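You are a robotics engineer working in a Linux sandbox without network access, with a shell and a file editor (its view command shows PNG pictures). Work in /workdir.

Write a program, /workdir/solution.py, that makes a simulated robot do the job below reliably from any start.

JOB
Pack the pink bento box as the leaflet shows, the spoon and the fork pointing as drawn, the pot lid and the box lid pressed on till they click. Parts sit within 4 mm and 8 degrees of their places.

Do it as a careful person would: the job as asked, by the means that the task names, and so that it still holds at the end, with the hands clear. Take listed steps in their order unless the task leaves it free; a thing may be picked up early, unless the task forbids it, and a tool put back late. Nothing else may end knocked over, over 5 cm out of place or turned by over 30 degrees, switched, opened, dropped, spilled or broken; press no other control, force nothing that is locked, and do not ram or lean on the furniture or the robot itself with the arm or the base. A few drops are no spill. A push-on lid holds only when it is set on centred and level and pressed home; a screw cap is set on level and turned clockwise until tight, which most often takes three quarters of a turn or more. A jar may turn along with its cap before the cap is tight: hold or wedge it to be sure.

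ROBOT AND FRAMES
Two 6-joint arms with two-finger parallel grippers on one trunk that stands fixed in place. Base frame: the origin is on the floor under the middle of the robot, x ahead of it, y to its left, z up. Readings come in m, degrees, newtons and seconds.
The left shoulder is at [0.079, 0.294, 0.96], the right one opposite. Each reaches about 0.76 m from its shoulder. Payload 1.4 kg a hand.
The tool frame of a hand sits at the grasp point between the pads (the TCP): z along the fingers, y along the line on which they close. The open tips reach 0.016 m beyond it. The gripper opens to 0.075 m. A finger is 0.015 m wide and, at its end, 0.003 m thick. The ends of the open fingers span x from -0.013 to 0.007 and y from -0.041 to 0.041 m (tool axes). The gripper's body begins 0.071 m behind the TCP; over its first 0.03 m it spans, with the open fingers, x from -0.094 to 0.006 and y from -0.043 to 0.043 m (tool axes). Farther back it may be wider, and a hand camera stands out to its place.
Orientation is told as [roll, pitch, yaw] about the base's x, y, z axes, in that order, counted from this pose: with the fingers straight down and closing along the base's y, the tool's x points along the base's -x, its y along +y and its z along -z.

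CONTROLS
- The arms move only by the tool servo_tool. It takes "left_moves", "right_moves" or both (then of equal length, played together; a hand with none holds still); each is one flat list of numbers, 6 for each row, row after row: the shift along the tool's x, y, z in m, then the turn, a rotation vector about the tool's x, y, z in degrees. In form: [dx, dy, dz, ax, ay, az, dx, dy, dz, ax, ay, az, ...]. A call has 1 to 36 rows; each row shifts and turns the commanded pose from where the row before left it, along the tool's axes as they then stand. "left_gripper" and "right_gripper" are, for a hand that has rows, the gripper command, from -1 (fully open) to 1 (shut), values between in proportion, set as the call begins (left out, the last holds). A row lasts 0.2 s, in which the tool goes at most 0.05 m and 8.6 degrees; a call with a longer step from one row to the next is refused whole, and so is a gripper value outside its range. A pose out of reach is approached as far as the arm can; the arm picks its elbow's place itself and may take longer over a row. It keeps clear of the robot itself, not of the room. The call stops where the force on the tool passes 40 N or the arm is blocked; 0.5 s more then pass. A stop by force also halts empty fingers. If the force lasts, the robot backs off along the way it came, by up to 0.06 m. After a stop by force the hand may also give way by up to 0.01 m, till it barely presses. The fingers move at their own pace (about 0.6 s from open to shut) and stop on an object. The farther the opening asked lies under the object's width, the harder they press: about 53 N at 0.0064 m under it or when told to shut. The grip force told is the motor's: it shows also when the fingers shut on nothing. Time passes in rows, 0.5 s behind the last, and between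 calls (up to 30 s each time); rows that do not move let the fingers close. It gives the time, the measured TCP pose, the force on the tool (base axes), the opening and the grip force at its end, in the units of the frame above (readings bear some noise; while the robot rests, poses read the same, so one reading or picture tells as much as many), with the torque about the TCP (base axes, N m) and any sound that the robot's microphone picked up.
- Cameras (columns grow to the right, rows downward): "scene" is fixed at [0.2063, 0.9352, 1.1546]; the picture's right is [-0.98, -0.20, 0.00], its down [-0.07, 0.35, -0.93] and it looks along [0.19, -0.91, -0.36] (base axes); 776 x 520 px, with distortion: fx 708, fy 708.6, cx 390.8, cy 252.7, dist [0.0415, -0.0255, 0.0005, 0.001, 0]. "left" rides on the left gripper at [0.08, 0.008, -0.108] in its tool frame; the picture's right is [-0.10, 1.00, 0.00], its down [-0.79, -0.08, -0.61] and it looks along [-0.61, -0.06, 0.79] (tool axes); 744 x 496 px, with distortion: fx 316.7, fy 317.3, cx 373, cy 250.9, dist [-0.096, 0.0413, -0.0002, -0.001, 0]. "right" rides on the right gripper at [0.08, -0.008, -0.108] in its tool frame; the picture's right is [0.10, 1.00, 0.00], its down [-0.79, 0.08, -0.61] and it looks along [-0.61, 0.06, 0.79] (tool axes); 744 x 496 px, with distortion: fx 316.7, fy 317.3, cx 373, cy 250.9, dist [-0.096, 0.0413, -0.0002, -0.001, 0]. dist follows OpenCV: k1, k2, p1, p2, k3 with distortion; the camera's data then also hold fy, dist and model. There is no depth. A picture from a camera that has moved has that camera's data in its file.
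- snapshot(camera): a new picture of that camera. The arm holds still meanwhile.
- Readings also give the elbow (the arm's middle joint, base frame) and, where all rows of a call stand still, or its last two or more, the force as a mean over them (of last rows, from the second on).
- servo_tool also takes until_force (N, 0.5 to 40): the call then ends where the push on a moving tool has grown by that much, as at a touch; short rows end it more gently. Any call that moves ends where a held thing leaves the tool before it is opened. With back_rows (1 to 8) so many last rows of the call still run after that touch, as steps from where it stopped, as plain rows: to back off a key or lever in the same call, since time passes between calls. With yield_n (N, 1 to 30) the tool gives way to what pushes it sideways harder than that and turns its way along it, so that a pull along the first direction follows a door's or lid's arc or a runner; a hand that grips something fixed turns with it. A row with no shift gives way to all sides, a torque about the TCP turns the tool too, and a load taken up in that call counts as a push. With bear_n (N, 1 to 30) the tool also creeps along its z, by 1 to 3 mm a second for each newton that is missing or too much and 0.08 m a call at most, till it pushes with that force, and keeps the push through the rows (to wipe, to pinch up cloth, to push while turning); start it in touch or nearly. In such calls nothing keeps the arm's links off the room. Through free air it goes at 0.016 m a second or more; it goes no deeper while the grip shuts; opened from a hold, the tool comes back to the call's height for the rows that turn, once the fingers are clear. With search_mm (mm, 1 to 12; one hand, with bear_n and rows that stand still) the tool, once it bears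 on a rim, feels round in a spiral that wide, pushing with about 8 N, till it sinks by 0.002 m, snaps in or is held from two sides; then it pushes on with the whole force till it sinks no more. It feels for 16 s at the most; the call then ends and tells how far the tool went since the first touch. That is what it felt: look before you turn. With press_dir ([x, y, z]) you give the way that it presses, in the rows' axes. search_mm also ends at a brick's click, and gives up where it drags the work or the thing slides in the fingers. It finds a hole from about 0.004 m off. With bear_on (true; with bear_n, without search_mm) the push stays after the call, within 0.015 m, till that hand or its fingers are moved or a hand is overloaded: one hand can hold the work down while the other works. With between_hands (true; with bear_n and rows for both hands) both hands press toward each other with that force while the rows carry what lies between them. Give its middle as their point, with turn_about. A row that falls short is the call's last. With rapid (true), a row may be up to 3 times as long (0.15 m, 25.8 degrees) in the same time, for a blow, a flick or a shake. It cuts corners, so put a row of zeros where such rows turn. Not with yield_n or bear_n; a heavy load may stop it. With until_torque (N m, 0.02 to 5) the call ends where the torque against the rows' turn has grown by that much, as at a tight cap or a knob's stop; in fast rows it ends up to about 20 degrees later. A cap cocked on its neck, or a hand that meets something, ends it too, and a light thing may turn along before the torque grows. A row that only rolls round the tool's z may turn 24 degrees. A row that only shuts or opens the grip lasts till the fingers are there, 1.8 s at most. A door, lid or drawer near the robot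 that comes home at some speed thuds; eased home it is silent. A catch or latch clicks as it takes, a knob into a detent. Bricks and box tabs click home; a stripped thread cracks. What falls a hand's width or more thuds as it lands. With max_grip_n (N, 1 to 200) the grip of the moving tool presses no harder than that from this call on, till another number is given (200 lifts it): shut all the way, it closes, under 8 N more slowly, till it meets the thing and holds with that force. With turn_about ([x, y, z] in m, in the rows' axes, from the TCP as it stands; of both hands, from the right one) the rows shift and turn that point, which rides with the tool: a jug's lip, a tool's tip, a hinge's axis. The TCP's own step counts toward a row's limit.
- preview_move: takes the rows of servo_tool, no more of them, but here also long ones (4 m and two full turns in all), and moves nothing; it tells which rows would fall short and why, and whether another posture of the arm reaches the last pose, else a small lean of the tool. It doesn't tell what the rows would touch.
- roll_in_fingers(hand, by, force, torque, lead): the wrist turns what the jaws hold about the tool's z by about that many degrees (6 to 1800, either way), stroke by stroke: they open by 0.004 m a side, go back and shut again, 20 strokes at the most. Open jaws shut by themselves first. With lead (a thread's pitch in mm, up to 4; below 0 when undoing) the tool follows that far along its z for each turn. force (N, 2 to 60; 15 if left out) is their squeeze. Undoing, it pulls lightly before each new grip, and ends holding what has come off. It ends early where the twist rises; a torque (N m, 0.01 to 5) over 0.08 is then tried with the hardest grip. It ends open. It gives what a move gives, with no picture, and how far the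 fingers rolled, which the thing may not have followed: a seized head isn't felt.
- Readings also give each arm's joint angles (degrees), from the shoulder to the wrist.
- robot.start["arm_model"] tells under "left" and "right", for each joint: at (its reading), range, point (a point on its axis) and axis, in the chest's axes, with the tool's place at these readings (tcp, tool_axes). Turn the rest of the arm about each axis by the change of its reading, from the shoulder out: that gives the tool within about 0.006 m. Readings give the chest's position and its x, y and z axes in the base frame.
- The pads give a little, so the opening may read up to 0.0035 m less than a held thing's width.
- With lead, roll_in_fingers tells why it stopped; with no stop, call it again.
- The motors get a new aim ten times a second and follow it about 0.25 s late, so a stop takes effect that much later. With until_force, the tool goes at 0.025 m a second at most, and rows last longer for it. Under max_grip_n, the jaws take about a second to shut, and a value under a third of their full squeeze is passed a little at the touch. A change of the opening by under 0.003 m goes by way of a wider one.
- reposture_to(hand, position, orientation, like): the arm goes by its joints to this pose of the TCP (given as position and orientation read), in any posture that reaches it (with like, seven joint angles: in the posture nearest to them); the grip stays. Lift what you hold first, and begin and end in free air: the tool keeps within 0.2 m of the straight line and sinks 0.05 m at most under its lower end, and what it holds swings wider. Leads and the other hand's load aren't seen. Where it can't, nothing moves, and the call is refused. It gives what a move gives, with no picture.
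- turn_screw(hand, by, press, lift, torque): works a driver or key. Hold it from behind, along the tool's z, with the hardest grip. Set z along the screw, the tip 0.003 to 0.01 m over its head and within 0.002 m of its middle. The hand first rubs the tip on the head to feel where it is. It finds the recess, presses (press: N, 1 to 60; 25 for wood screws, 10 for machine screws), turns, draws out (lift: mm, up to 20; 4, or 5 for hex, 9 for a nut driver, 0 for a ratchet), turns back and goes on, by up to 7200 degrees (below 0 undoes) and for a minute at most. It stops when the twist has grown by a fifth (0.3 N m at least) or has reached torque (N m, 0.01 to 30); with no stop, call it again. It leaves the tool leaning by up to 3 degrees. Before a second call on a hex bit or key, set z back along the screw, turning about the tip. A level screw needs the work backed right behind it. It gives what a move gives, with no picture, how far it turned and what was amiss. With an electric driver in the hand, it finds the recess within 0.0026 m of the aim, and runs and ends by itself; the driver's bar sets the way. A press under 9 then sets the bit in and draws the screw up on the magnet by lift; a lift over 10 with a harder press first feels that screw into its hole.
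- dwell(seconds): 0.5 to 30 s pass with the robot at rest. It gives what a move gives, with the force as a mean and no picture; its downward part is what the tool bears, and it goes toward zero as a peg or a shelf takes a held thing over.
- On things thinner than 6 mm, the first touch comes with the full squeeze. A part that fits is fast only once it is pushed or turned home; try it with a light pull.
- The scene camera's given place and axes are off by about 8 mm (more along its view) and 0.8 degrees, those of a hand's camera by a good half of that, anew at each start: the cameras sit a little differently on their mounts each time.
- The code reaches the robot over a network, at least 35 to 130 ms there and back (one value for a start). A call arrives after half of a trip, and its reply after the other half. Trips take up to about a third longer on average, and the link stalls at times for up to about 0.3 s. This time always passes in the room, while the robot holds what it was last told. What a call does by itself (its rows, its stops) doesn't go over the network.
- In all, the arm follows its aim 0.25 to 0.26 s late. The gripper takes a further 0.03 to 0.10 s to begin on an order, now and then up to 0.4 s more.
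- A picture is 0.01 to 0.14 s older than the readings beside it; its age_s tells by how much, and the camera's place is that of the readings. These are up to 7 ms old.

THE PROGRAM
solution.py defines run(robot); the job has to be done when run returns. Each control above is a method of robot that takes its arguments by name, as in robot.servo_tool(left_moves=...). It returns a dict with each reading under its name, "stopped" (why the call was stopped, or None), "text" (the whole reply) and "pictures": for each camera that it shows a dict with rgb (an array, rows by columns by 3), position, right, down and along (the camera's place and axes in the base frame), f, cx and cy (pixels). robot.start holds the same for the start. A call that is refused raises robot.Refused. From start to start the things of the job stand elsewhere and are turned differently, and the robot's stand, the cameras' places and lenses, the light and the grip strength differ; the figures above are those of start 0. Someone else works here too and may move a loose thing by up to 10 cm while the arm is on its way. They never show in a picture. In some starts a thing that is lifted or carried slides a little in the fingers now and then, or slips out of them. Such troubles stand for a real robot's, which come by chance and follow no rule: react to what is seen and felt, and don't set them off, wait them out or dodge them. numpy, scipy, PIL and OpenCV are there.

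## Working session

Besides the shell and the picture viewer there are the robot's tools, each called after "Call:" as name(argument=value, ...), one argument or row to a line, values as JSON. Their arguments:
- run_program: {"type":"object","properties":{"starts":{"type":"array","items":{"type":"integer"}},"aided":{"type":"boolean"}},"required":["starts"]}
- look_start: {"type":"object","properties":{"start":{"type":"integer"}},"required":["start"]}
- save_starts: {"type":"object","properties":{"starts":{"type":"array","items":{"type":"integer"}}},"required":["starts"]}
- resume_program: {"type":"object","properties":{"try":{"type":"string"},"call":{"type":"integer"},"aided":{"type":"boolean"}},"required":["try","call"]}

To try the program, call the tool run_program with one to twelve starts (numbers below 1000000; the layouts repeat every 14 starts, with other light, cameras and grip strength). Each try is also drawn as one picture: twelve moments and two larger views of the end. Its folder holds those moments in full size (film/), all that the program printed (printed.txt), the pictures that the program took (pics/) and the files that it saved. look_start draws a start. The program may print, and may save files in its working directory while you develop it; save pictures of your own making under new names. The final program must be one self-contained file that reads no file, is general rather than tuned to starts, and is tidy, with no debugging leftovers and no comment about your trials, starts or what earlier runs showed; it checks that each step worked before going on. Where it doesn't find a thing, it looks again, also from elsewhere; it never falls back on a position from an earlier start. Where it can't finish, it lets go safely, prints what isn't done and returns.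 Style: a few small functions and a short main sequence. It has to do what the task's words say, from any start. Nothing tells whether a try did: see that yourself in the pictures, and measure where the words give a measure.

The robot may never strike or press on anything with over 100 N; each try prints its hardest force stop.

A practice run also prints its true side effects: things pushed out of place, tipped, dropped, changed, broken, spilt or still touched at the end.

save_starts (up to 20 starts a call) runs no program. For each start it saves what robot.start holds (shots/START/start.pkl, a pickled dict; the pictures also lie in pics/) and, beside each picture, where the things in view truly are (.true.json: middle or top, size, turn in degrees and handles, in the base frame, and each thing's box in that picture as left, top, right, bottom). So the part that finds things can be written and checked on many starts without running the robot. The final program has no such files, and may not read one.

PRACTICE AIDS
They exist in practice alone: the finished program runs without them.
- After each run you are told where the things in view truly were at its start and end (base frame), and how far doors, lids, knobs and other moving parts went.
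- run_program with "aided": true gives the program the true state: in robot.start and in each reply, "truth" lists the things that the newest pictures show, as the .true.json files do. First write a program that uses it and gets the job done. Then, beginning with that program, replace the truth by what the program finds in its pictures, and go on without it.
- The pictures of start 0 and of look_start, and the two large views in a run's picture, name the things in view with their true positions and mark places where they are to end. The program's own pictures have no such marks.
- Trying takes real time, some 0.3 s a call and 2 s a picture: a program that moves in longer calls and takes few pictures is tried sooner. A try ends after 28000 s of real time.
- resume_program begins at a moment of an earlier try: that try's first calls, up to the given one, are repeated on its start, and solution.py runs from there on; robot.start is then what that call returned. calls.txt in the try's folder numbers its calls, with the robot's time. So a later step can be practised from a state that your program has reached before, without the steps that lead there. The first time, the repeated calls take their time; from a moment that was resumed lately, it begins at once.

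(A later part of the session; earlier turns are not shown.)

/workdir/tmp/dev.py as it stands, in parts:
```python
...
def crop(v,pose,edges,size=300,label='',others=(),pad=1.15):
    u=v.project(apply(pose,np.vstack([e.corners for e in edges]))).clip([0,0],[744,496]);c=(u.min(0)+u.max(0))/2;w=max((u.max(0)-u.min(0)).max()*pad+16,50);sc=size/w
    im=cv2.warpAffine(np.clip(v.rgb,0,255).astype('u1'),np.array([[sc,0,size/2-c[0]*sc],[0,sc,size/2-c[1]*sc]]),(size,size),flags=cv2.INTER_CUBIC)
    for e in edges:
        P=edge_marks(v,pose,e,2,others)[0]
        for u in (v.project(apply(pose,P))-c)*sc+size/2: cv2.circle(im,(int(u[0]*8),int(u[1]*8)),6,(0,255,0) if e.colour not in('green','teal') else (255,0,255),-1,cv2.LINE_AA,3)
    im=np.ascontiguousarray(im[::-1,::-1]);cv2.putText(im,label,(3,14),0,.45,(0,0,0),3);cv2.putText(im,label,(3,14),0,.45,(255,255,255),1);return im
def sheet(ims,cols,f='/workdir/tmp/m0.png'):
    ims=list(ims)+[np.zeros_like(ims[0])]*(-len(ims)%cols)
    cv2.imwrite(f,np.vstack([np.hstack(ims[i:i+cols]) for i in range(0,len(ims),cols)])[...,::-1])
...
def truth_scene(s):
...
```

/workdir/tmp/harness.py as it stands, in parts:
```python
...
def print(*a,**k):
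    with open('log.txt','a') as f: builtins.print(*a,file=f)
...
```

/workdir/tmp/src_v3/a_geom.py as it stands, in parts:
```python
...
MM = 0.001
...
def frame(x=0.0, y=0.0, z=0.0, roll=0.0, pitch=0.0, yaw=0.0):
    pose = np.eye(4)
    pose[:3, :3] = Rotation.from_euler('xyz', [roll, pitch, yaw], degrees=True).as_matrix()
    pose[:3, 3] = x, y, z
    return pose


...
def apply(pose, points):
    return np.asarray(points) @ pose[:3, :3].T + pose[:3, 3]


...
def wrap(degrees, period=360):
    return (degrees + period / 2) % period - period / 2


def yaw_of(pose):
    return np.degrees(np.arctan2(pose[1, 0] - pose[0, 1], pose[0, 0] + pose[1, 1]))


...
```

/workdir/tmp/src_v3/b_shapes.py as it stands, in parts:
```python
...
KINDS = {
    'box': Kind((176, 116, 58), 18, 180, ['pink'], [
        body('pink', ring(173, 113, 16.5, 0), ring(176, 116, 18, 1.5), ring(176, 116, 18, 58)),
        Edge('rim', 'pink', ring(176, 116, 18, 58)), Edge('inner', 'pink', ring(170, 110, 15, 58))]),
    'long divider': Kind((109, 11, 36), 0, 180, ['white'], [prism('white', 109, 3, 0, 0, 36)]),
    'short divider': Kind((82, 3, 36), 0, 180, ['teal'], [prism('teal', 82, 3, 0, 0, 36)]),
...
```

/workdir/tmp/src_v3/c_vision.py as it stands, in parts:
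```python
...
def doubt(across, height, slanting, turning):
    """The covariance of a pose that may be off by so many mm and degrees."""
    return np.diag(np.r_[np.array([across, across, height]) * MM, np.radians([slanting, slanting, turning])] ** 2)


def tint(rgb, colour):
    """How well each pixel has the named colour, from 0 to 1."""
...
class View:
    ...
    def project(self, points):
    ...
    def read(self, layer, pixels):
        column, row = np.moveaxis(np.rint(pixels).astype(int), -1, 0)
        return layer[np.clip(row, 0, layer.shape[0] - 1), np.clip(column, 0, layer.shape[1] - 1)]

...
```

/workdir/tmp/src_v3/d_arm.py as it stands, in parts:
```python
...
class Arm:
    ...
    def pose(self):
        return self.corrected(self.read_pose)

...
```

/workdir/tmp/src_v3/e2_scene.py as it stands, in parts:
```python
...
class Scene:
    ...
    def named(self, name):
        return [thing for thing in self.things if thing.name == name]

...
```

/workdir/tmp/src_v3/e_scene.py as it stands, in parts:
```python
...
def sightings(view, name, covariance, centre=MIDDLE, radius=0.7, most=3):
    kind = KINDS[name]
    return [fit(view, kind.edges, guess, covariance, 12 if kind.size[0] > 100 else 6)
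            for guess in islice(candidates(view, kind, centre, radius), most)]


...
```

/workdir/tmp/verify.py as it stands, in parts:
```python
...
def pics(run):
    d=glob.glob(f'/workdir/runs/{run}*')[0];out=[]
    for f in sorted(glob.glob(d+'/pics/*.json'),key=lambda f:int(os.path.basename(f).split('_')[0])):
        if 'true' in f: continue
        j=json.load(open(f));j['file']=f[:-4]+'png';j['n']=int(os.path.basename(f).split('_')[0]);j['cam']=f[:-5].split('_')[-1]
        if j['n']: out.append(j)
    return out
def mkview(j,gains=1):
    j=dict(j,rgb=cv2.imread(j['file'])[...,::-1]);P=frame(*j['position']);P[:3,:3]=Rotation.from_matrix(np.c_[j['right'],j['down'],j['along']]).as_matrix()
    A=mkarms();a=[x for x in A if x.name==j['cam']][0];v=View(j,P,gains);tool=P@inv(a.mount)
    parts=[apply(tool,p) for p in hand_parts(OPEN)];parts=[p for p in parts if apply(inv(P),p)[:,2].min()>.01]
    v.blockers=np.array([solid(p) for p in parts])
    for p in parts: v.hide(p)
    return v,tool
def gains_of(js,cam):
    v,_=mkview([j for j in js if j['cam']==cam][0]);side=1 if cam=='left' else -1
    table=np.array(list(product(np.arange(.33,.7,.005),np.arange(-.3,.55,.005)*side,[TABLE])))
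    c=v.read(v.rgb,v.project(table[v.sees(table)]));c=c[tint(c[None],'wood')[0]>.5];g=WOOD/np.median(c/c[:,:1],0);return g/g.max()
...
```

```bash
cd /workdir/tmp; cat src/g_skills.py src/h_main.py; cat verify.py | head -60
```

```text
# ---------------------------------------------------------------- looking and picking up

PADS = frame(z=0.008)


def refit(scene, view, thing, covariance, guess=None, reach=12):
    guess = thing.pose if guess is None else guess
    others = [scene.solids(guess[:3, 3], 0.15, thing)]
    return max((fit(view, thing.kind.edges, guess, covariance, span, others) for span in (reach, 6)), key=lambda f: f.score)


def like(pose, earlier, period):
    """Of the poses in which a thing looks the same, the one turned least from the earlier one."""
    turn = wrap(yaw_of(earlier) - yaw_of(pose))
    return pose @ frame(yaw=period * round(turn / period) if period else turn)


def spot(scene, view, thing, sure=0.4):
    """Finds a loose thing where it was last seen, or round about; tells whether it did."""
    loosely = prior = doubt(6, 2, 0.5, 4)
    reach, enough = (24, 0.15) if thing.kind.size[1] > 100 else (12, 0.25)
    if 'divider' in thing.name and abs(unit((inv(thing.pose) @ view.pose)[:3, 3])[1]) < 0.25:
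        prior = loosely * np.diag([1e-4, 1, 1e-3, 1, 1e-2, 1])  # seen edge-on, it only shows how it lies across
    best = refit(scene, view, thing, prior, reach=reach)
    if best.score < 0.6 or best.seen < enough:
        for leaflet in scene.named('leaflet'):
            view.hide(leaflet.corners())
        guesses = (guess for guess in candidates(view, thing.kind, thing.pose[:3, 3], 0.14) if scene.vacant(guess, thing))
        for found in [refit(scene, view, thing, loosely, guess) for guess in islice(guesses, 3)]:
            if (found.seen > 0.4 and abs(found.pose - thing.pose)[2, 3] < 6 * MM
                    and found.score > max(best.score * (best.seen > enough) + 0.1, 0.6)):
                best = found
    if best.score > sure and best.seen > enough:
        thing.pose = like(best.pose, thing.pose, thing.kind.period)
        return True
    return False


def track(scene, view, box):
    """Keeps up with the box from close by, where little of it shows; tells whether it is still there."""
    found = refit(scene, view, box, doubt(2, 1.5, 0.5, 1))
    if found.seen > 0.15 and found.score > 0.4:
        box.pose = found.pose
    return found.seen <= 0.15 or found.score > 0.4 or spot(scene, view, box)


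def view_from_above(arm, point, height=0.135):
    arm.other.park()
    heading = np.degrees(np.arctan2(*(point - arm.base)[1::-1]))
    arm.travel(arm.drawn_in(frame(*point[:2], TABLE + height, yaw=heading) @ pointing(-0.04, 0, 0, 0, 5)), opening=OPEN)
    return arm.view()


def holds(way):
    return max(way.width - 6 * MM, 0.3 * way.width) < way.arm.opening < way.width + 1.2 * MM


def pick(scene, thing, way):
    """Grips the thing and gives its pose in the tool's frame. What lies in the box is found by way of the box."""
    arm, grasp, planned = way.arm, way.turn @ way.grasp, thing.pose
    least_bend = min(26, arm.posture(planned @ grasp).bend - 4)
    thing.tried.append(planned @ grasp)
    arm.other.park()
    if 'divider' in thing.name and not thing.box:
        sides = [raised(planned @ frame(y=y) @ grasp, HOVER + 0.02) for y in (0.09, -0.09)]
        arm.travel(min(sides, key=lambda tool: norm(tool[:3, 3] - arm.base)), opening=way.opening)
        spot(scene, arm.view(), thing)
        arm.follow(raised(planned @ grasp, HOVER))
    else:
        arm.travel(raised(planned @ grasp, HOVER), opening=way.opening)
    for heights, leeway, close in (((35, 20, 8), 0.02, False), ((3, 0), 0.008, True)):
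        view = arm.view()
        if thing.box and close:
            seen = track(scene, view, thing.box)
        else:
            seen = spot(scene, view, thing.box or thing, 0.27 if close else 0.4)
        if not seen or norm(step_of(inv(planned) @ thing.pose) / [leeway, leeway, 1, 1, 1, 0.3]) > 1:
            raise Trouble(f'the {thing.name} is not where it was')
        planned = thing.pose
        if arm.posture(planned @ grasp).bend < least_bend:
            raise Stretched(f'the {thing.name} is farther away than it seemed')
        for height in heights:
            if not arm.descend(raised(planned @ grasp, height * MM), touching=close):
                raise Trouble(f'the hand has met something over the {thing.name}')
    slid = step_of(inv(arm.pose) @ planned @ grasp) * [1, 0, 1, 0, 1, 0]
    arm.send([STILL] * 2, 0, max_grip_n=HOLDS[thing.name].force)
    if not holds(way):
        arm.send([STILL] * 2, way.opening)
        raise Trouble(f'the {thing.name} was not gripped')
    thing.rest_in(None)
    return motion(slid) @ inv(way.grasp)


# ---------------------------------------------------------------- carrying

RIM = 0.058
NUDGES = (0, 1.3, -1.3, 2.6, -2.6, 0)  # the mm by which one attempt after the other aims aside
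# How a thing may sit off in the fingers, and how many pixels that makes: as gripped, shifted, or turned
SLIDES = [(np.diag(np.r_[np.array([shift, 0.4, shift]) * MM, np.radians([0.4, turn, 0.4])] ** 2), reach)
          for shift, turn, reach in ((1.2, 1, 6), (5, 1, 24), (5, 10, 24))]


class Carry:
    """A thing on its way to a place, which is given in the frame of the box or else of the base.

    Offsets from the place are in mm and degrees, along and about the axes of that frame.
    """

    def __init__(self, scene, thing, way, place, box=None):
        self.scene, self.thing, self.way, self.arm, self.place, self.box = scene, thing, way, way.arm, place, box
        self.gripped = self.held = None
        self.nudge = 0

    @property
    def goal(self):
        return self.box.pose @ self.place if self.box else self.place

    @property
    def axes(self):
        axes = self.box.pose.copy() if self.box else np.eye(4)
        axes[:3, 3] = self.goal[:3, 3]
        return axes

    @property
    def offset(self):
        step = step_of(inv(self.axes) @ self.arm.pose @ self.held @ inv(self.goal) @ self.axes)
        return np.r_[step[:3] / MM, np.degrees(step[3:])]

    def tool(self, x=0, y=0, z=0, **angles):
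        return self.axes @ frame(x * MM, y * MM, z * MM, **angles) @ inv(self.axes) @ self.goal @ inv(self.held)

    def take(self):
        self.gripped = self.held = pick(self.scene, self.thing, self.way)

    def check(self, done):
        self.thing.pose = self.arm.pose @ self.held
        if not holds(self.way):
            raise Trouble(f'the {self.thing.name} slipped out')
        return done

    def lift(self):
        for height in (0.015, HOVER - 0.015):
            self.check(self.arm.follow(raised(self.arm.pose, height), stride=0.015))

    def go(self, touching=False, push=0, **offset):
        return self.check(self.arm.follow(self.tool(**offset), stride=0.015, touching=touching, push=push))

    def lower(self, *heights, **offset):
        for height in heights:
            self.go(z=height, **offset)
            if self.offset[2] > height + 6:
                raise Blocked(f'the {self.thing.name} has met something')

    def find_in_hand(self, view, margin):
        """A slide is believed if it fits better by the margin. Dividers are seen edge-on and show none."""
        tool, in_pads = self.arm.pose, inv(PADS) @ self.gripped
        edges = [edge._replace(corners=apply(in_pads, edge.corners)) for edge in self.thing.kind.edges]
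        others = [self.scene.solids(tool[:3, 3], 0.15, self.thing)]
        best = firm = None
        for prior, reach in SLIDES[:1] if 'divider' in self.thing.name else SLIDES:
            found = fit(view, edges, tool @ PADS, prior, reach, others)
            firm = firm or found
            if not best or found.score > max(best.score + margin, 0.45):
                best = found
        if best.score > 0.4:
            self.held = inv(tool) @ best.pose @ in_pads
        if best is not firm:
            self.gripped = self.held
        self.thing.pose = tool @ self.held

    def look(self, first=False):
        """Measures how the thing sits in the hand, and where the box is."""
        view = self.arm.view()
        self.find_in_hand(view, 0.12 if first else 0.22)
        if self.box and not (spot if first else track)(self.scene, view, self.box):
            raise Blocked('the box is not where it was')

    def arrive(self, **offset):
        self.lift()
        offset.setdefault('z', (RIM - self.place[2, 3]) / MM + 15 if self.box else 30)
        self.check(self.arm.travel(self.tool(**offset)))
        self.look(first=True)
        return offset['z']

    def release(self):
        self.arm.follow(self.arm.pose, touching=True)
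        self.thing.pose, self.held = levelled(self.goal), None
        self.thing.rest_in(self.box)
        if 'divider' in self.thing.name and not self.box:  # it comes to rest between the pads before they leave it
            self.arm.send([STILL], self.way.width + 3 * MM)
        self.arm.send([STILL] * 2, self.way.width + HOLDS[self.thing.name].let_go * MM)
        self.arm.follow(self.arm.pose @ frame(z=-0.02), stride=0.01)
        self.arm.follow(raised(self.arm.pose, HOVER - 0.015))

    def deliver(self, set_down):
        for self.nudge in NUDGES:
            try:
                return set_down(self)
            except Blocked as trouble:
                print(f'Trying again: {trouble}.')
        raise Trouble(f'the {self.thing.name} does not get to its place')

    def give_up(self):
        """Frees the hand; what it still holds is set down where there is room."""
        if self.held is not None and holds(self.way):
            near = self.thing.pose[:3, 3] + 0.12 * unit(self.arm.base - self.thing.pose[:3, 3])
            self.box, self.place = None, free_pose(self.scene, self.thing, [yaw_of(self.thing.pose)], near[:2])
            with suppress(Trouble):
                return self.deliver(lay)
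            return self.release()
        self.arm.follow(raised(self.arm.pose, HOVER))


# ---------------------------------------------------------------- setting down

def settle(carry, height=2):
    """Lets go once the thing is right over its place; lifts it a little where it seems to drag."""
    for leeway, lift in ((1, 0), (1.2, 0), (1.3, 4), (1.5, 0), (1.8, 4), (2, 0)):
        if lift:
            carry.go(z=height + lift)
        carry.go(touching=True, z=height)
        if norm(carry.offset[:2]) < leeway and carry.offset[2] < height + 1.5:
            break
    carry.release()


def lay(carry, aside=0):
    height = carry.arrive(x=aside)
    carry.lower(*np.linspace(height - 5, 25, 3), x=aside)
    carry.look()
    carry.lower(19, x=aside / 2)
    carry.lower(13, 8)
    settle(carry)


def lay_roll(carry):
    """On the way down it keeps away from the wall or divider beside its place."""
    lay(carry, 3 if carry.place[0, 3] < -0.043 else -3)


def lay_in_cup(carry):
    carry.place[:2, 3] = (carry.place + carry.scene.named('cup')[0].place)[:2, 3] / 2
    lay(carry)


def slot(carry, across, height, guided=True):
    """Feels a thing in between ribs or pegs of this height.

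    Across them lies the box's x (0) or y (1). Lengthwise, the walls may guide it.
    """
    def aim(sideways, slope=0):
        place = np.where(np.arange(2) == across, sideways, carry.offset[:2] * guided)
        return {'x': place[0], 'y': place[1], ('roll', 'pitch')[across]: slope}

    carry.go(z=height + 11, **aim(0))
    carry.look()
    line, slope = aim(carry.nudge), 0
    carry.lower(height + 7, height + 4, **line)
    for z in np.arange(height - 8, -3, -10):
        carry.go(touching=True, z=z, **line)
        for other in (3, -3):  # what is not quite level wedges between the walls
            if z + 6 < carry.offset[2] < height - 4:
                slope = other
                carry.go(touching=True, z=z, **aim(carry.offset[across], slope))
        if carry.offset[2] > z + 6:
            break
        line = aim(carry.offset[across], slope)
    carry.look()
    if carry.offset[2] > height / 2.6 + 1 or abs(carry.offset[across]) > 3.5:
        raise Blocked(f'the {carry.thing.name} does not slip in')
    carry.go(touching=True, z=-3, **aim(carry.offset[across], slope))
    carry.release()


def slot_long(carry):
    """It goes in askew, so that the walls centre it as it is turned straight."""
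    height = carry.arrive(yaw=28)
    carry.lower(height - 5, height - 11, 46, yaw=28)
    carry.go(touching=True, z=45, yaw=12)
    carry.go(touching=True, z=45)
    slot(carry, 0, 35)


def slot_short(carry):
    """It is first brought against the end wall."""
    height = carry.arrive(x=-9)
    carry.lower(height - 5, height - 11, 46, x=-9)
    carry.go(touching=True, z=46, x=-1)
    carry.go(touching=True, z=46, x=4.5)
    slot(carry, 1, 35)


def lay_cutlery(carry):
    height = carry.arrive()
    carry.go(z=height - 6)
    slot(carry, 1, 5.5, guided=False)


def clicked(arm):
    return any(sound in arm.state['text'] for sound in ('click', 'snap'))


def press_home(carry, forces):
    for force in forces:
        carry.go(push=force, **dict(zip('xyz', carry.offset)))
        if clicked(carry.arm):
            return True
    return False


def cap_pot(carry):
    """Presses the lid on where the pot stands, then brings both to their place."""
    pot, height = carry.scene.named('pot')[0], carry.arrive()
    found = refit(carry.scene, carry.arm.view(), pot, doubt(4, 0.2, 0.2, 2))
    if found.score > 0.6 and found.seen > 0.4:
        pot.pose = found.pose
    carry.place[:2, 3] = pot.place[:2, 3]
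    carry.lower(height - 5, 25)
    carry.look()
    aim = dict(zip('xy', 1.5 * carry.nudge * unit((inv(carry.axes) @ carry.arm.pose)[:2, 0])))
    carry.lower(18, 13, 8, **aim)
    carry.go(touching=True, z=0, **aim)
    if not press_home(carry, (5, 9, 14)):
        raise Blocked('the pot lid does not click')
    carry.place[:2, 3] = carry.scene.packed[pot][:2, 3]
    settle(carry, carry.offset[2] + 2)


def hook_in(carry, height, side):
    """Brings one corner in first, from inside (1) or outside (-1) the wall, and lays the rest level against it."""
    x, y = np.sign(apply(inv(carry.axes), carry.arm.base)[:2])

    def stage(z, shift, tilt, touching=True):
        carry.go(touching, x=x * side * shift, y=y * side * shift, z=z, roll=-y * 7 * tilt, pitch=x * 5 * tilt)

    stage(height + 25, -3.5, 1, False)
    stage(height + 17, -3.5, 1, False)
    stage(height + 4, -3.5, 1)
    stage(height + 3, 3, 1)
    stage(height - 3, 4.5, 0.5)
    stage(height - 9, 6, 0)


def arrive_beside(carry, height):
    """A wide thing hides the box from above, so the box is looked at from beside it."""
    carry.arrive(y=125 * np.sign(apply(inv(carry.axes), carry.arm.base)[1]), z=height)
    carry.go(z=height)
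    carry.look()


def nest_deck(carry):
    arrive_beside(carry, 49)
    hook_in(carry, 18, 1)
    carry.go(touching=True, z=-3, **dict(zip('xy', carry.offset)))
    if carry.offset[2] > 7:
        raise Blocked('the deck does not go in')
    carry.release()


def close_box(carry):
    arrive_beside(carry, 40)
    hook_in(carry, 9, -1)
    if not press_home(carry, (5, 12, 20, 28)):
        raise Blocked('the lid does not click')
    carry.release()


# ---------------------------------------------------------------- the job

# The place in the box as the leaflet shows it, and from how high above it the thing is let go
Step = namedtuple('Step', 'name x y z yaw set_down drop', defaults=(0,))
STEPS = [
    Step('long divider', 0, 0, 4, 90, slot_long),
    Step('short divider', 43.3, 0, 4, 0, slot_short),
    *[Step('roll', x, y, 4, 0, lay_roll) for x, y in product((-22.4, -63.4), (27.4, -27.4))],
    Step('pot', 43.3, 28.3, 4, 0, lay),
    Step('cup', 43.3, -28.3, 4, 0, lay),
    Step('pot lid', 43.3, 28.3, 18, 0, cap_pot),
    Step('tomato', 43.3, -28.3, 7, 0, lay_in_cup, drop=13),  # the fingers would jam in the cup
    Step('deck', 0, 0, 40, 0, nest_deck),
    Step('fork', 0, -30, 43.5, 0, lay_cutlery),
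    Step('spoon', 0, 30, 43.5, 0, lay_cutlery),
    Step('lid', 0, 0, 49, 0, close_box),
]
STATION = (0.4, 0.0)
# Nothing guides these things to their places; they are shifted if they miss them by more mm than this
LOOSE = {'roll': 3, 'pot': 5, 'cup': 2.3, 'pot lid': 3, 'tomato': np.inf, 'fork': 3, 'spoon': 3}


def place_of(step):
    return frame(step.x * MM, step.y * MM, step.z * MM, yaw=step.yaw)


def survey(scene):
    shots = scene.tour(SURVEY)
    for arm in scene.arms:
        calibrate_camera(arm, [shot for shot in shots if shot.arm is arm])
    calibrate_arms(scene.arms, shots)
    views = scene.take_stock(shots)
    if any(map(scene.missing, SEARCH_ORDER)):
        views += scene.take_stock(scene.tour(SECOND_SURVEY))
    if any(map(scene.missing, HOLDS)):
        raise Trouble('not found: ' + ', '.join(filter(scene.missing, HOLDS)))
    scene.orient_box(views)


def search(scene, thing):
    """Looks for a thing round about where it was last seen, then all over the table."""
    point = thing.pose[:3, 3]
    scene.let_rest(thing)
    for height, arm in product((0.135, 0.22), sorted(scene.arms, key=lambda arm: norm(arm.base - point))):
        if norm((arm.base - point)[:2]) < 0.75 and spot(scene, view_from_above(arm, point, height), thing):
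            return scene.let_rest(thing)
    scene.things.remove(thing)
    scene.take_stock(scene.tour(SECOND_SURVEY + SURVEY[:3]))
    if scene.missing(thing.name):
        raise Trouble(f'the {thing.name} is nowhere to be seen')
    found = scene.named(thing.name)[-1]
    thing.pose = like(found.pose, thing.pose, thing.kind.period)
    scene.things[scene.things.index(found)] = thing
    scene.let_rest(thing)


def bring(scene, thing, place, set_down, box=None):
    """Brings a thing to a place, by way of a stop where one grip will not do for both."""
    for _ in range(8):
        move, stop = plan(scene, thing, *((box.pose @ place, 'place') if box else (place, 'stop')))
        if move.cost == np.inf:
            raise Trouble(f'the {thing.name} is out of reach')
        direct = stop is None
        carry = Carry(scene, thing, move.pick, (place if direct else stop) @ move.place.turn, box if direct else None)
        try:
            carry.take()
            if direct:
                return carry.deliver(set_down)
            carry.deliver(lay)
        except Trouble as trouble:
            print(f'Trying again: {trouble}.')
            carry.give_up()
            if box and carry.gripped is not None:
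                search(scene, box)
                inspect(scene, scene.busy, scene.packed)
            if not isinstance(trouble, Stretched):
                search(scene, thing)
    raise Trouble(f'the {thing.name} could not be brought to its place')


def station_box(scene):
    """Sets the box lengthwise before the robot, where both arms are steady; small things there go aside."""
    box = scene.box
    small = [thing for thing in scene.things if thing.name in LOOSE]
    station = Thing('box', free_pose(scene, box, [180, 165, 195], STATION, small))
    for thing in small:
        if gap(np.array([block(176, 116, 18, -9, 58)]) @ inv(station.pose), thing.corners()).min() < 0.02:
            scene.things.append(station)
            aside = free_pose(scene, thing, [yaw_of(thing.pose)], (0.42, -0.25 if thing.kind.period else 0.25))
            scene.things.remove(station)
            bring(scene, thing, aside, lay)
    bring(scene, box, station.pose, lay)


def inspect(scene, arm, places):
    """Looks into the box. Gives, for each thing that is seen about at its place, by how much it misses it."""
    box, misses = scene.box, {}
    view = view_from_above(arm, box.pose[:3, 3])
    if scene.named('lid')[0] in places or spot(scene, view, box):
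        for thing, place in places.items():
            guess, (leeway, enough) = box.pose @ place, (4, 0.3) if thing.name in (*LOOSE, 'lid') else (1, 0.42)
            found = refit(scene, view, thing, doubt(leeway, 0.2, 0.2, 2), guess)
            if found.score > enough and found.seen > 0.4 and norm((found.pose - guess)[:2, 3]) < 4 * leeway * MM:
                thing.rest_in(box)
                thing.pose = like(found.pose, guess, thing.kind.period)
                misses[thing] = (thing.place - place)[:2, 3]
    return misses


def shift(scene, thing, miss):
    """Makes up for a small miss without lifting the thing out."""
    way, target = min(ways(scene, thing, thing.pose, 'pick'), key=cost_of), thing.place[:2, 3] - miss
    thing.shifts += 1
    if way.cost > 15:
        return
    carry = Carry(scene, thing, way, thing.place, scene.box)
    try:
        carry.take()
        carry.place = inv(scene.box.pose) @ way.arm.pose @ carry.held
        carry.place[:2, 3] = target
        carry.go(z=5, **dict(zip('xy', carry.offset)))
        if thing.kind.period:  # cutlery may have lain on a peg, and so sit otherwise in the hand
            carry.look()
        carry.go(z=4)
        settle(carry)
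    except Trouble as trouble:
        print(f'Trying again: {trouble}.')
        carry.give_up()


def needed_shifts(scene, misses):
    """The things to shift, each with its miss. The pot goes by its lid, and the tomato with its cup."""
    cup, tomato, pot, lid = (scene.named(name)[0] for name in ('cup', 'tomato', 'pot', 'pot lid'))
    needed = {thing: miss for thing, miss in misses.items() if norm(miss) > LOOSE.get(thing.name, np.inf) * MM}
    if lid in scene.packed:
        needed.pop(pot, None)
    if tomato in scene.packed:
        needed.pop(cup, None)
        both = [misses[thing] for thing in (cup, tomato) if thing in misses]
        if both and max(map(norm, both)) > 3 * MM and norm(np.mean(both, 0)) > MM:
            needed[cup] = np.mean(both, 0)
    return [(thing, miss) for thing, miss in needed.items() if thing.shifts < 4]


def pack(scene, step):
    box, place = scene.box, place_of(step)
    thing = min((thing for thing in scene.named(step.name) if thing not in scene.packed),
                key=lambda thing: norm((thing.pose - box.pose)[:3, 3]))
    for _ in range(3):
        bring(scene, thing, raised(place, step.drop * MM), step.set_down, box)
        for arm in (scene.busy, scene.busy.other):
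            misses = inspect(scene, arm, scene.packed | {thing: place})
            if thing in misses:
                scene.packed[thing] = place
                while needed := needed_shifts(scene, misses):
                    shift(scene, *needed[0])
                    misses = inspect(scene, scene.busy, scene.packed)
                return
        search(scene, thing)
    raise Trouble(f'the {thing.name} does not stay in its place')


def run(robot):
    scene = Scene(robot)
    try:
        survey(scene)
        station_box(scene)
        for step in STEPS:
            pack(scene, step)
        print('The box is packed and closed.')
    except Trouble as trouble:
        print(f'Stopped: {trouble}. Not packed:', ', '.join(step.name for step in STEPS[len(scene.packed):]))
    for arm in scene.arms:
        arm.park()
from dev import *
import json,os
def pics(run):
    d=glob.glob(f'/workdir/runs/{run}*')[0];out=[]
    for f in sorted(glob.glob(d+'/pics/*.json'),key=lambda f:int(os.path.basename(f).split('_')[0])):
        if 'true' in f: continue
        j=json.load(open(f));j['file']=f[:-4]+'png';j['n']=int(os.path.basename(f).split('_')[0]);j['cam']=f[:-5].split('_')[-1]
        if j['n']: out.append(j)
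    return out
def mkview(j,gains=1):
    j=dict(j,rgb=cv2.imread(j['file'])[...,::-1]);P=frame(*j['position']);P[:3,:3]=Rotation.from_matrix(np.c_[j['right'],j['down'],j['along']]).as_matrix()
    A=mkarms();a=[x for x in A if x.name==j['cam']][0];v=View(j,P,gains);tool=P@inv(a.mount)
    parts=[apply(tool,p) for p in hand_parts(OPEN)];parts=[p for p in parts if apply(inv(P),p)[:,2].min()>.01]
    v.blockers=np.array([solid(p) for p in parts])
    for p in parts: v.hide(p)
    return v,tool
def gains_of(js,cam):
    v,_=mkview([j for j in js if j['cam']==cam][0]);side=1 if cam=='left' else -1
    table=np.array(list(product(np.arange(.33,.7,.005),np.arange(-.3,.55,.005)*side,[TABLE])))
    c=v.read(v.rgb,v.project(table[v.sees(table)]));c=c[tint(c[None],'wood')[0]>.5];g=WOOD/np.median(c/c[:,:1],0);return g/g.max()
def contact(run,a,b,cols=5,scale=.4):
    ims=[]
    for j in pics(run):
        if a<=j['n']<=b:
            im=np.ascontiguousarray(cv2.resize(cv2.imread(j['file']),None,fx=scale,fy=scale,interpolation=cv2.INTER_AREA)[::-1,::-1,::-1]);cv2.putText(im,f"{j['n']}{j['cam'][0]}",(4,16),0,.55,(255,255,255),2);ims.append(im)
    sheet(ims,cols)
def measure(run):
    js=pics(run);G={c:gains_of(js,c) for c in('left','right')};res={};ims={}
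    for j in js[::-1]:
        if abs(j['position'][2]-.978)>.022: continue
        v,tool=mkview(j,G[j['cam']])
        if abs(angles_of(tool)[1]-7)>5.5 or abs(tool[2,3]-.878)>.02: continue
        h=np.radians(angles_of(tool)[0]);c=tool[:2,3]+.04*np.r_[np.cos(h),np.sin(h)]
        F=[fit(v,KINDS['box'].edges,frame(c[0]+dx,c[1]+dy,TABLE,yaw=180+y),doubt(20,15,4,8),12) for y in(-12,0,12) for dx,dy in((0,0),(-.012,0),(.012,0))]
        f=max(F,key=quality)
        if quality(f)<.5: continue
        sc=Scene(R0);box=Thing('box',like(f.pose,frame(yaw=180),180));sc.things=[box];box.pose=refit(sc,v,box,doubt(3,3,1,1),reach=6).pose
        def ev(steps):
            sc.things=[box]+[Thing(s.name,box.pose@place_of(s)) for s in steps];out=[]
            for s,t in zip(steps,sc.things[1:]):
                f=refit(sc,v,t,doubt(4 if s.name in LOOSE else 1,.2,.2,2));m=inv(box.pose)@f.pose
                out.append((s.name,f.score,f.seen,(m-place_of(s))[:2,3]*1e3,wrap(yaw_of(m)-s.yaw,t.kind.period or 1e-9)))
            return out
        if 'top' not in res:
            o=ev(STEPS[10:13])
            if min(x[1] for x in o[1:])>.4: res['top']=(j['n'],o[1:]);ims['top']=crop(v,box.pose,box.kind.edges[1:2],330,f'{run[-2:]} {j["n"]}',pad=1.0)
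            continue
        o=ev(STEPS[:10])
        if o[9][1]>.35 and o[8][1]>.4:
            res['in']=(j['n'],o[2:6]+o[7:]);ims['in']=crop(v,box.pose,box.kind.edges[1:2],330,f'{run[-2:]} {j["n"]}',pad=1.0);break
    print(run,' | '.join(f"{n}: "+' '.join(f"{x[0].replace(' ','')} {norm(x[3]):.1f}"+(f'/{x[4]:.0f}°' if k=='top' else '')+('' if x[1]>.4 else f'?{x[1]:.2f}') for x in o) for k,(n,o) in res.items()),flush=True)
    return [ims.get(k,np.zeros((330,330,3),'u1')) for k in('in','top')]
def zoom(items,box=(170,420,247,497),k=1.5,cols=4):
    ims=[]
    for run,ns in items:
        for j in pics(run):
            if j['n'] in ns:
                im=cv2.imread(j['file'])[::-1,::-1,::-1][box[0]:box[1],box[2]:box[3]];im=np.ascontiguousarray(cv2.resize(im,None,fx=k,fy=k,interpolation=cv2.INTER_CUBIC))
                v,tool=mkview(j);cv2.putText(im,f"{run[-2:]} {j['n']}{j['cam'][0]} z{tool[2,3]*1e3:.0f}",(4,16),0,.55,(255,255,255),2);ims.append(im)
    sheet(ims,cols)
```

```bash
cd /workdir/tmp; export OMP_NUM_THREADS=1 OPENBLAS_NUM_THREADS=1; cat > q55.py <<'E'
exec(open('verify.py').read().split('def measure')[0])
js=pics('055_start92');G={c:gains_of(js,c) for c in('left','right')};print(G)
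P=frame(.246,-.396,.745,yaw=-81);ims=[]
j=[j for j in js if j['n']==23 and j['cam']=='right'][0]
v,tool=mkview(j,G['right'])
f=max(sightings(v,'fork',doubt(10,3,.7,6),most=3),key=lambda f:f.score-abs(wrap(yaw_of(f.pose)+81)))
print(f.score,f.pose[:3,3],yaw_of(f.pose))
pts=apply(f.pose,[(x*MM,0,11*MM) for x in range(-20,60,8)]+[(x*MM,y*MM,8*MM) for x in (-50,-40,-30) for y in (-8,0,8)]+[(x*MM,20*MM,0) for x in (-30,0,30)])
px=v.project(pts);c=v.read(v.rgb,px)
hsv=cv2.cvtColor((c[None]/255).astype('f4'),cv2.COLOR_RGB2HSV)[0]
print(np.c_[px,c,hsv,tint(c[None],'orange')[0]].round(2))
a=crop(v,f.pose,KINDS['fork'].edges,500,'fit',pad=1.3)
lo=(px.min(0)-30).astype(int).clip(0);hi=(px.max(0)+30).astype(int)
t=(tint(v.rgb,'orange')*255).astype('u1')[lo[1]:hi[1],lo[0]:hi[0]];r=v.rgb.astype('u1')[lo[1]:hi[1],lo[0]:hi[0]]
k=500/max(t.shape)
def pad(im):
    im=cv2.resize(im,None,fx=k,fy=k,interpolation=cv2.INTER_CUBIC);o=np.zeros((500,500,3),'u1');o[:im.shape[0],:im.shape[1]]=im[:500,:500];return o
sheet([a,pad(r),pad(np.dstack([t]*3))],3)
E
python q55.py; grep -n "def sheet" -A8 dev.py
```

```text
{'left': array([1.  , 0.98, 0.96]), 'right': array([1.  , 0.99, 0.96])}
0.4202491907223616 [ 0.24 -0.4   0.74] -83.62800332506951
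[[349.21  70.45 200.   110.89  40.45  26.49   0.8    0.78   0.47]
 [341.78  72.   200.   108.91  36.6   26.55   0.82   0.78   0.71]
 [334.38  73.55 198.   107.92  33.71  27.1    0.83   0.78   0.87]
 [327.03  75.1  198.   106.93  31.78  27.12   0.84   0.78   0.99]
 [319.72  76.67 197.   105.94  29.86  27.31   0.85   0.77   1.  ]
 [312.46  78.23 196.   104.95  26.97  27.68   0.86   0.77   1.  ]
 [305.23  79.81 183.    98.02  23.12  28.11   0.87   0.72   1.  ]
 [298.05  81.38 172.    90.1   17.34  28.23   0.9    0.67   1.  ]
 [290.92  82.97 165.    88.12  16.37  28.96   0.9    0.65   1.  ]
 [283.84  84.55 127.    97.03  64.53  31.21   0.49   0.5    0.  ]
 [376.    55.99 213.   119.8   55.86  24.41   0.74   0.84   0.  ]
 [377.34  64.41 214.   120.79  57.79  24.2    0.73   0.84   0.  ]
 [378.64  72.64 211.   119.8   55.86  24.73   0.74   0.83   0.  ]
 [366.51  57.91 165.    92.08  34.67  26.43   0.79   0.65   0.37]
 [367.96  66.29 179.    91.09  20.23  26.78   0.89   0.7    1.  ]
 [369.37  74.47 138.    83.17  37.56  27.24   0.73   0.54   0.  ]
 [357.08  59.85 128.    80.2   36.6   28.62   0.71   0.5    0.  ]
 [358.64  68.18 202.   111.88  45.27  25.5    0.78   0.79   0.2 ]
 [360.16  76.31 126.    82.18  44.31  27.81   0.65   0.49   0.  ]
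 [362.54  86.88 144.   115.84  88.61  29.49   0.38   0.56   0.  ]
 [336.2   92.18 103.    77.22  47.2   32.29   0.54   0.4    0.  ]
 [310.36  97.56 107.    77.22  41.42  32.76   0.61   0.42   0.  ]]
14:def sheet(ims,cols,f='/workdir/tmp/m0.png'):
15-    ims=list(ims)+[np.zeros_like(ims[0])]*(-len(ims)%cols)
16-    cv2.imwrite(f,np.vstack([np.hstack(ims[i:i+cols]) for i in range(0,len(ims),cols)])[...,::-1])
17-def tpose(t): return frame(*t['centre'][:2],t['foot_top_z'][0],yaw=t['yaw'])
18-def e6(M): return step_of(M)*np.r_[[1e3]*3,[57.3]*3]
19-def hsv(c): return cv2.cvtColor(np.array(c,'f4').reshape(1,-1,3)/255,cv2.COLOR_RGB2HSV)[0]
20-_LOG={}
21-def load(s,run='010'):
22-    if (s,run) not in _LOG: _LOG[s,run]=pickle.load(open(f'/workdir/runs/{run}_start{s}/log.pkl','rb'))
```

View /workdir/tmp/m0.png

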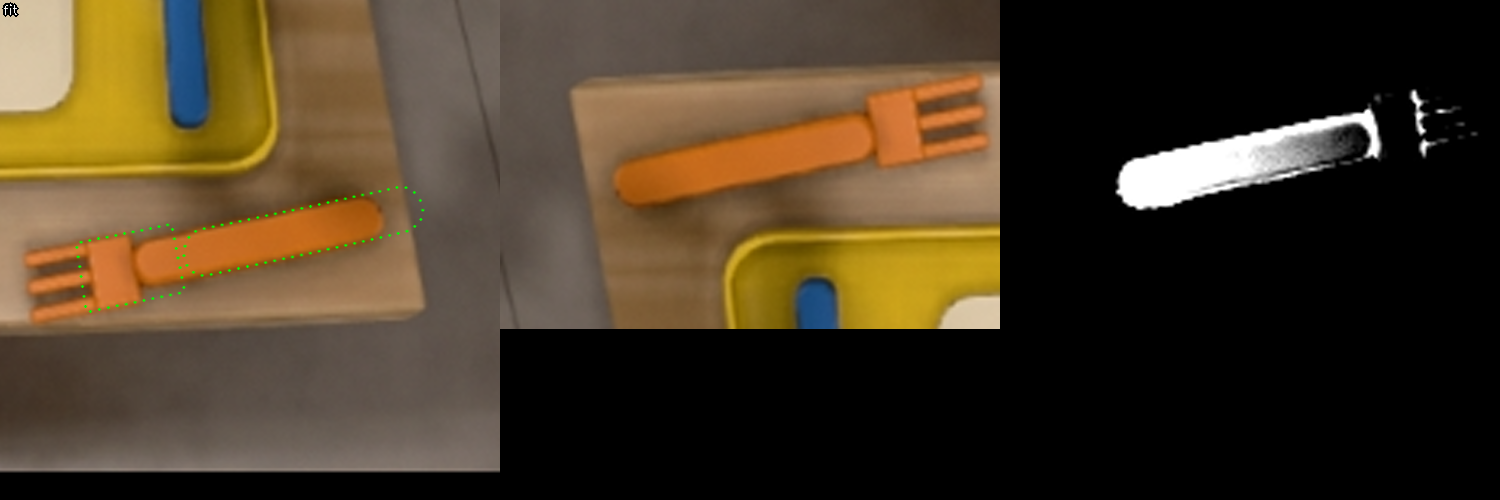

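```bash
cd /workdir/tmp; ls ../runs | tail -45 | tr '\n' ' '; echo; ls ../runs/055_start92 ../shots | head -60 | tr '\n' ' '; cat truth.py | head -30; sed -n 1,14p dev.py; sed -n 20,50p dev.py
```

```text
033_start78 033_start79 033_start80 033_start81 033_start82 033_start83 034_start75 034_start78 035_start84 035_start85 035_start86 035_start87 035_start88 035_start89 035_start90 036_start87 037_start87 038_start87 039_start88 040_start73 040_start74 040_start85 040_start87 040_start88 040_start89 041_start73 042_start73 043_start73 044_start73 045_start73 046_start73 047_start89 048_start89 049_start87 050_start87 051_start87 052_start87 053_start88 054_start87 055_start101 055_start102 055_start91 055_start92 055_start93 055_start99 
../runs/055_start92: calls.txt film film.png pics printed.txt solution.py  ../shots: 0 1 10 11 12 13 14 15 16 17 18 19 2 20 21 22 23 24 25 26 27 28 29 3 30 31 32 33 4 5 6 7 8 9 import re,sys,numpy as np
PL={'long white divider':[(0,0)],'short teal divider':[(43.3,0)],'rice roll':[(-22.4,27.4),(-22.4,-27.4),(-63.4,27.4),(-63.4,-27.4)],'yellow fluted cup':[(43.3,-28.3)],'cherry tomato':[(43.3,-28.3)],'white sauce pot':[(43.3,28.3)],'green pot lid':[(43.3,28.3)],'cream cutlery deck':[(0,0)],'blue baby spoon':[(0,30)],'orange baby fork':[(0,-30)],'teal bento lid':[(0,0)]}
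for line in open(sys.argv[1]):
    s=line.split()[0];T=[(n.strip(),np.array(eval(p)),float(y)) for n,p,y in re.findall(r'([a-z ]+) middle (\[.*?\]), turned (\S+) degrees',line)]
    _,c,y=T[0];a=np.radians(y);R=np.array([[np.cos(a),np.sin(a)],[-np.sin(a),np.cos(a)]])
    print(s,' '.join(f"{n.split()[-1]} {min(np.linalg.norm(R@(p-c)[:2]*1e3-q) for q in PL[n]):.1f}" for n,p,_ in T if n in PL))
import sys,pickle,glob,time
sys.path.insert(0,'/workdir/tmp')
for f in sorted(glob.glob('/workdir/tmp/src/[a-h]*_*.py')): exec(compile(open(f).read(),f,'exec'))
cv2.setNumThreads(1)
np.set_printoptions(suppress=True,linewidth=180,precision=2,legacy='1.25')
def tool_of(read,h): return frame(*read[h+'_position'],*read[h+'_orientation'])@DOWNWARD
def crop(v,pose,edges,size=300,label='',others=(),pad=1.15):
    u=v.project(apply(pose,np.vstack([e.corners for e in edges]))).clip([0,0],[744,496]);c=(u.min(0)+u.max(0))/2;w=max((u.max(0)-u.min(0)).max()*pad+16,50);sc=size/w
    im=cv2.warpAffine(np.clip(v.rgb,0,255).astype('u1'),np.array([[sc,0,size/2-c[0]*sc],[0,sc,size/2-c[1]*sc]]),(size,size),flags=cv2.INTER_CUBIC)
    for e in edges:
        P=edge_marks(v,pose,e,2,others)[0]
        for u in (v.project(apply(pose,P))-c)*sc+size/2: cv2.circle(im,(int(u[0]*8),int(u[1]*8)),6,(0,255,0) if e.colour not in('green','teal') else (255,0,255),-1,cv2.LINE_AA,3)
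    im=np.ascontiguousarray(im[::-1,::-1]);cv2.putText(im,label,(3,14),0,.45,(0,0,0),3);cv2.putText(im,label,(3,14),0,.45,(255,255,255),1);return im
def sheet(ims,cols,f='/workdir/tmp/m0.png'):
_LOG={}
def load(s,run='010'):
    if (s,run) not in _LOG: _LOG[s,run]=pickle.load(open(f'/workdir/runs/{run}_start{s}/log.pkl','rb'))
    return _LOG[s,run]
def mkarms():
    A=[Arm(None,h,{}) for h in('left','right')];A[0].other,A[1].other=A[1],A[0];return A
def mkshot(A,l): 
    if l['pic']['rgb'].ndim<3: l['pic']['rgb']=cv2.imdecode(l['pic']['rgb'],1)
    return Shot([a for a in A if a.name==l['cam']][0],l['pic'],{a:(tool_of(l['read'],a.name),l['read'][a.name+'_gripper_width']) for a in A})
NAME={'pink bento box':'box','long white divider':'long divider','short teal divider':'short divider','rice roll':'roll','white sauce pot':'pot','yellow fluted cup':'cup','green pot lid':'pot lid','cherry tomato':'tomato','cream cutlery deck':'deck','orange baby fork':'fork','blue baby spoon':'spoon','teal bento lid':'lid','blue tray':'blue tray','yellow tray':'yellow tray','bento box leaflet':'leaflet'}
def calarms(s):
    A=mkarms()
    for a,(m,e,g) in zip(A,pickle.load(open(f'/workdir/tmp/arms{s}.pkl','rb'))): a.mount,a.errors,a.gains=m,e,g
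    return A
def rectify(v,M,xs,ys,sc=5):
    U,V=np.meshgrid(np.arange(*xs,1/sc),np.arange(ys[1],ys[0],-1/sc));uv=v.project(apply(M,np.stack([U,V,0*U],-1)*MM)).astype('f4')
    im=cv2.remap(np.clip(v.rgb,0,255).astype('u1'),uv,None,cv2.INTER_CUBIC)
    for x in range(xs[0]//10*10,xs[1],10):
        for y in range(ys[0]//10*10,ys[1],10): cv2.circle(im,(int((x-xs[0])*sc),int((ys[1]-y)*sc)),1 if x and y else 2,(255,0,0),-1)
    return im
class R0: start={}
def truth_scene(s):
    import json
    sc=Scene(R0);T={}
    for f in glob.glob(f'/workdir/shots/{s}/pics/*.true.json')+glob.glob(f'/workdir/shots/{s}/*.true.json'):
        d=json.load(open(f))
        for t in (d if isinstance(d,list) else d.get('things',d)): T[NAME[t['name']],tuple(t['centre'])]=t
    sc.things=[Thing(k[0],tpose(t)) for k,t in sorted(T.items())]
    sh=sc.named('short divider')[0].pose
    if not sc.named('blue tray'): sc.things.append(Thing('blue tray',frame(sh[0,3]-.115,sh[1,3]+.068,TABLE,yaw=90)))
    if not sc.named('yellow tray'): sc.things.append(Thing('yellow tray',frame(sh[0,3]-.115,sh[1,3]-.462,TABLE,yaw=90)))
```

```bash
cd /workdir/tmp; export OMP_NUM_THREADS=1 OPENBLAS_NUM_THREADS=1; cat > q56.py <<'E'
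from dev import *
for s in range(14):
    o=[]
    for t in (s,s+14,s+28):
        try:
            f=truth_scene(t).named('fork');o+= [(np.round(x.pose[:3,3]*1e3).tolist(),round(yaw_of(x.pose))) for x in f]
        except Exception as e: pass
    print(s,o)
E
python q56.py; for d in ../runs/0[1-5]*; do n=$(ls $d/pics 2>/dev/null | grep -c png); echo -n "$(basename $d):$n "; done
```

```text
0 [([544.0, -443.0, 749.0], -180), ([544.0, -443.0, 749.0], -180), ([544.0, -443.0, 749.0], -180)]
1 [([555.0, -279.0, 749.0], -177), ([555.0, -279.0, 749.0], -177), ([555.0, -279.0, 749.0], -177)]
2 [([544.0, -443.0, 749.0], -180), ([544.0, -443.0, 749.0], -180), ([544.0, -443.0, 749.0], -180)]
3 [([634.0, -481.0, 745.0], -159), ([634.0, -481.0, 745.0], -159), ([634.0, -481.0, 745.0], -159)]
4 [([582.0, -347.0, 745.0], -10), ([582.0, -347.0, 745.0], -10), ([582.0, -347.0, 745.0], -10)]
5 [([594.0, -443.0, 749.0], -180), ([594.0, -443.0, 749.0], -180), ([594.0, -443.0, 749.0], -180)]
6 [([534.0, -497.0, 745.0], 179), ([534.0, -497.0, 745.0], 179)]
7 [([544.0, -393.0, 749.0], -180), ([544.0, -393.0, 749.0], -180)]
8 [([246.0, -396.0, 745.0], -81), ([246.0, -396.0, 745.0], -81)]
9 [([547.0, -421.0, 749.0], 178), ([547.0, -422.0, 749.0], 178)]
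10 [([553.0, -334.0, 749.0], -177), ([553.0, -334.0, 749.0], -177)]
11 [([510.0, -373.0, 749.0], -180), ([510.0, -373.0, 749.0], -180)]
12 [([554.0, -370.0, 749.0], 180), ([554.0, -370.0, 749.0], 180)]
13 [([492.0, -316.0, 749.0], -178), ([492.0, -316.0, 749.0], -178)]
010_start14:33 010_start15:33 010_start16:33 010_start17:33 010_start18:33 010_start19:33 011_start14:13 012_start20:13 012_start21:13 012_start22:13 012_start23:13 012_start24:13 012_start25:13 012_start26:13 012_start27:13 013_start14:19 014_start14:0 015_start14:51 016_start14:0 017_start14:0 018_start16:84 019_start16:102 019_start17:48 019_start19:134 020_start19:22 021_start19:2 022_start28:187 022_start29:171 022_start30:179 022_start31:48 022_start32:78 022_start33:330 022_start34:178 023_start29:3 024_start35:128 024_start36:150 024_start37:125 024_start38:129 024_start39:150 024_start40:117 024_start41:164 025_start36:3 026_start42:117 026_start43:123 026_start44:113 026_start45:63 026_start46:157 026_start47:193 026_start48:117 027_start45:2 028_start45:12 029_start49:115 029_start50:148 029_start51:150 029_start52:127 029_start53:126 029_start54:108 029_start55:131 029_start59:121 029_start61:143 030_start57:121 030_start67:126 031_start56:118 031_start58:110 031_start60:125 031_start62:122 031_start63:123 031_start64:182 031_start65:120 031_start66:112 032_start70:112 032_start71:111 032_start72:103 032_start73:132 032_start74:120 032_start75:124 032_start76:109 033_start77:110 033_start78:131 033_start79:111 033_start80:105 033_start81:104 033_start82:107 033_start83:105 034_start75:127 034_start78:121 035_start84:106 035_start85:119 035_start86:101 035_start87:70 035_start88:150 035_start89:122 035_start90:109 036_start87:2 037_start87:1 038_start87:7 039_start88:4 040_start73:65 040_start74:48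 040_start85:46 040_start87:44 040_start88:48 040_start89:39 041_start73:8 042_start73:2 043_start73:2 044_start73:2 045_start73:2 046_start73:2 047_start89:9 048_start89:9 049_start87:158 050_start87:28 051_start87:11 052_start87:23 053_start88:23 054_start87:61 055_start101:122 055_start102:117 055_start91:116 055_start92:29 055_start93:116 055_start99:121 
```

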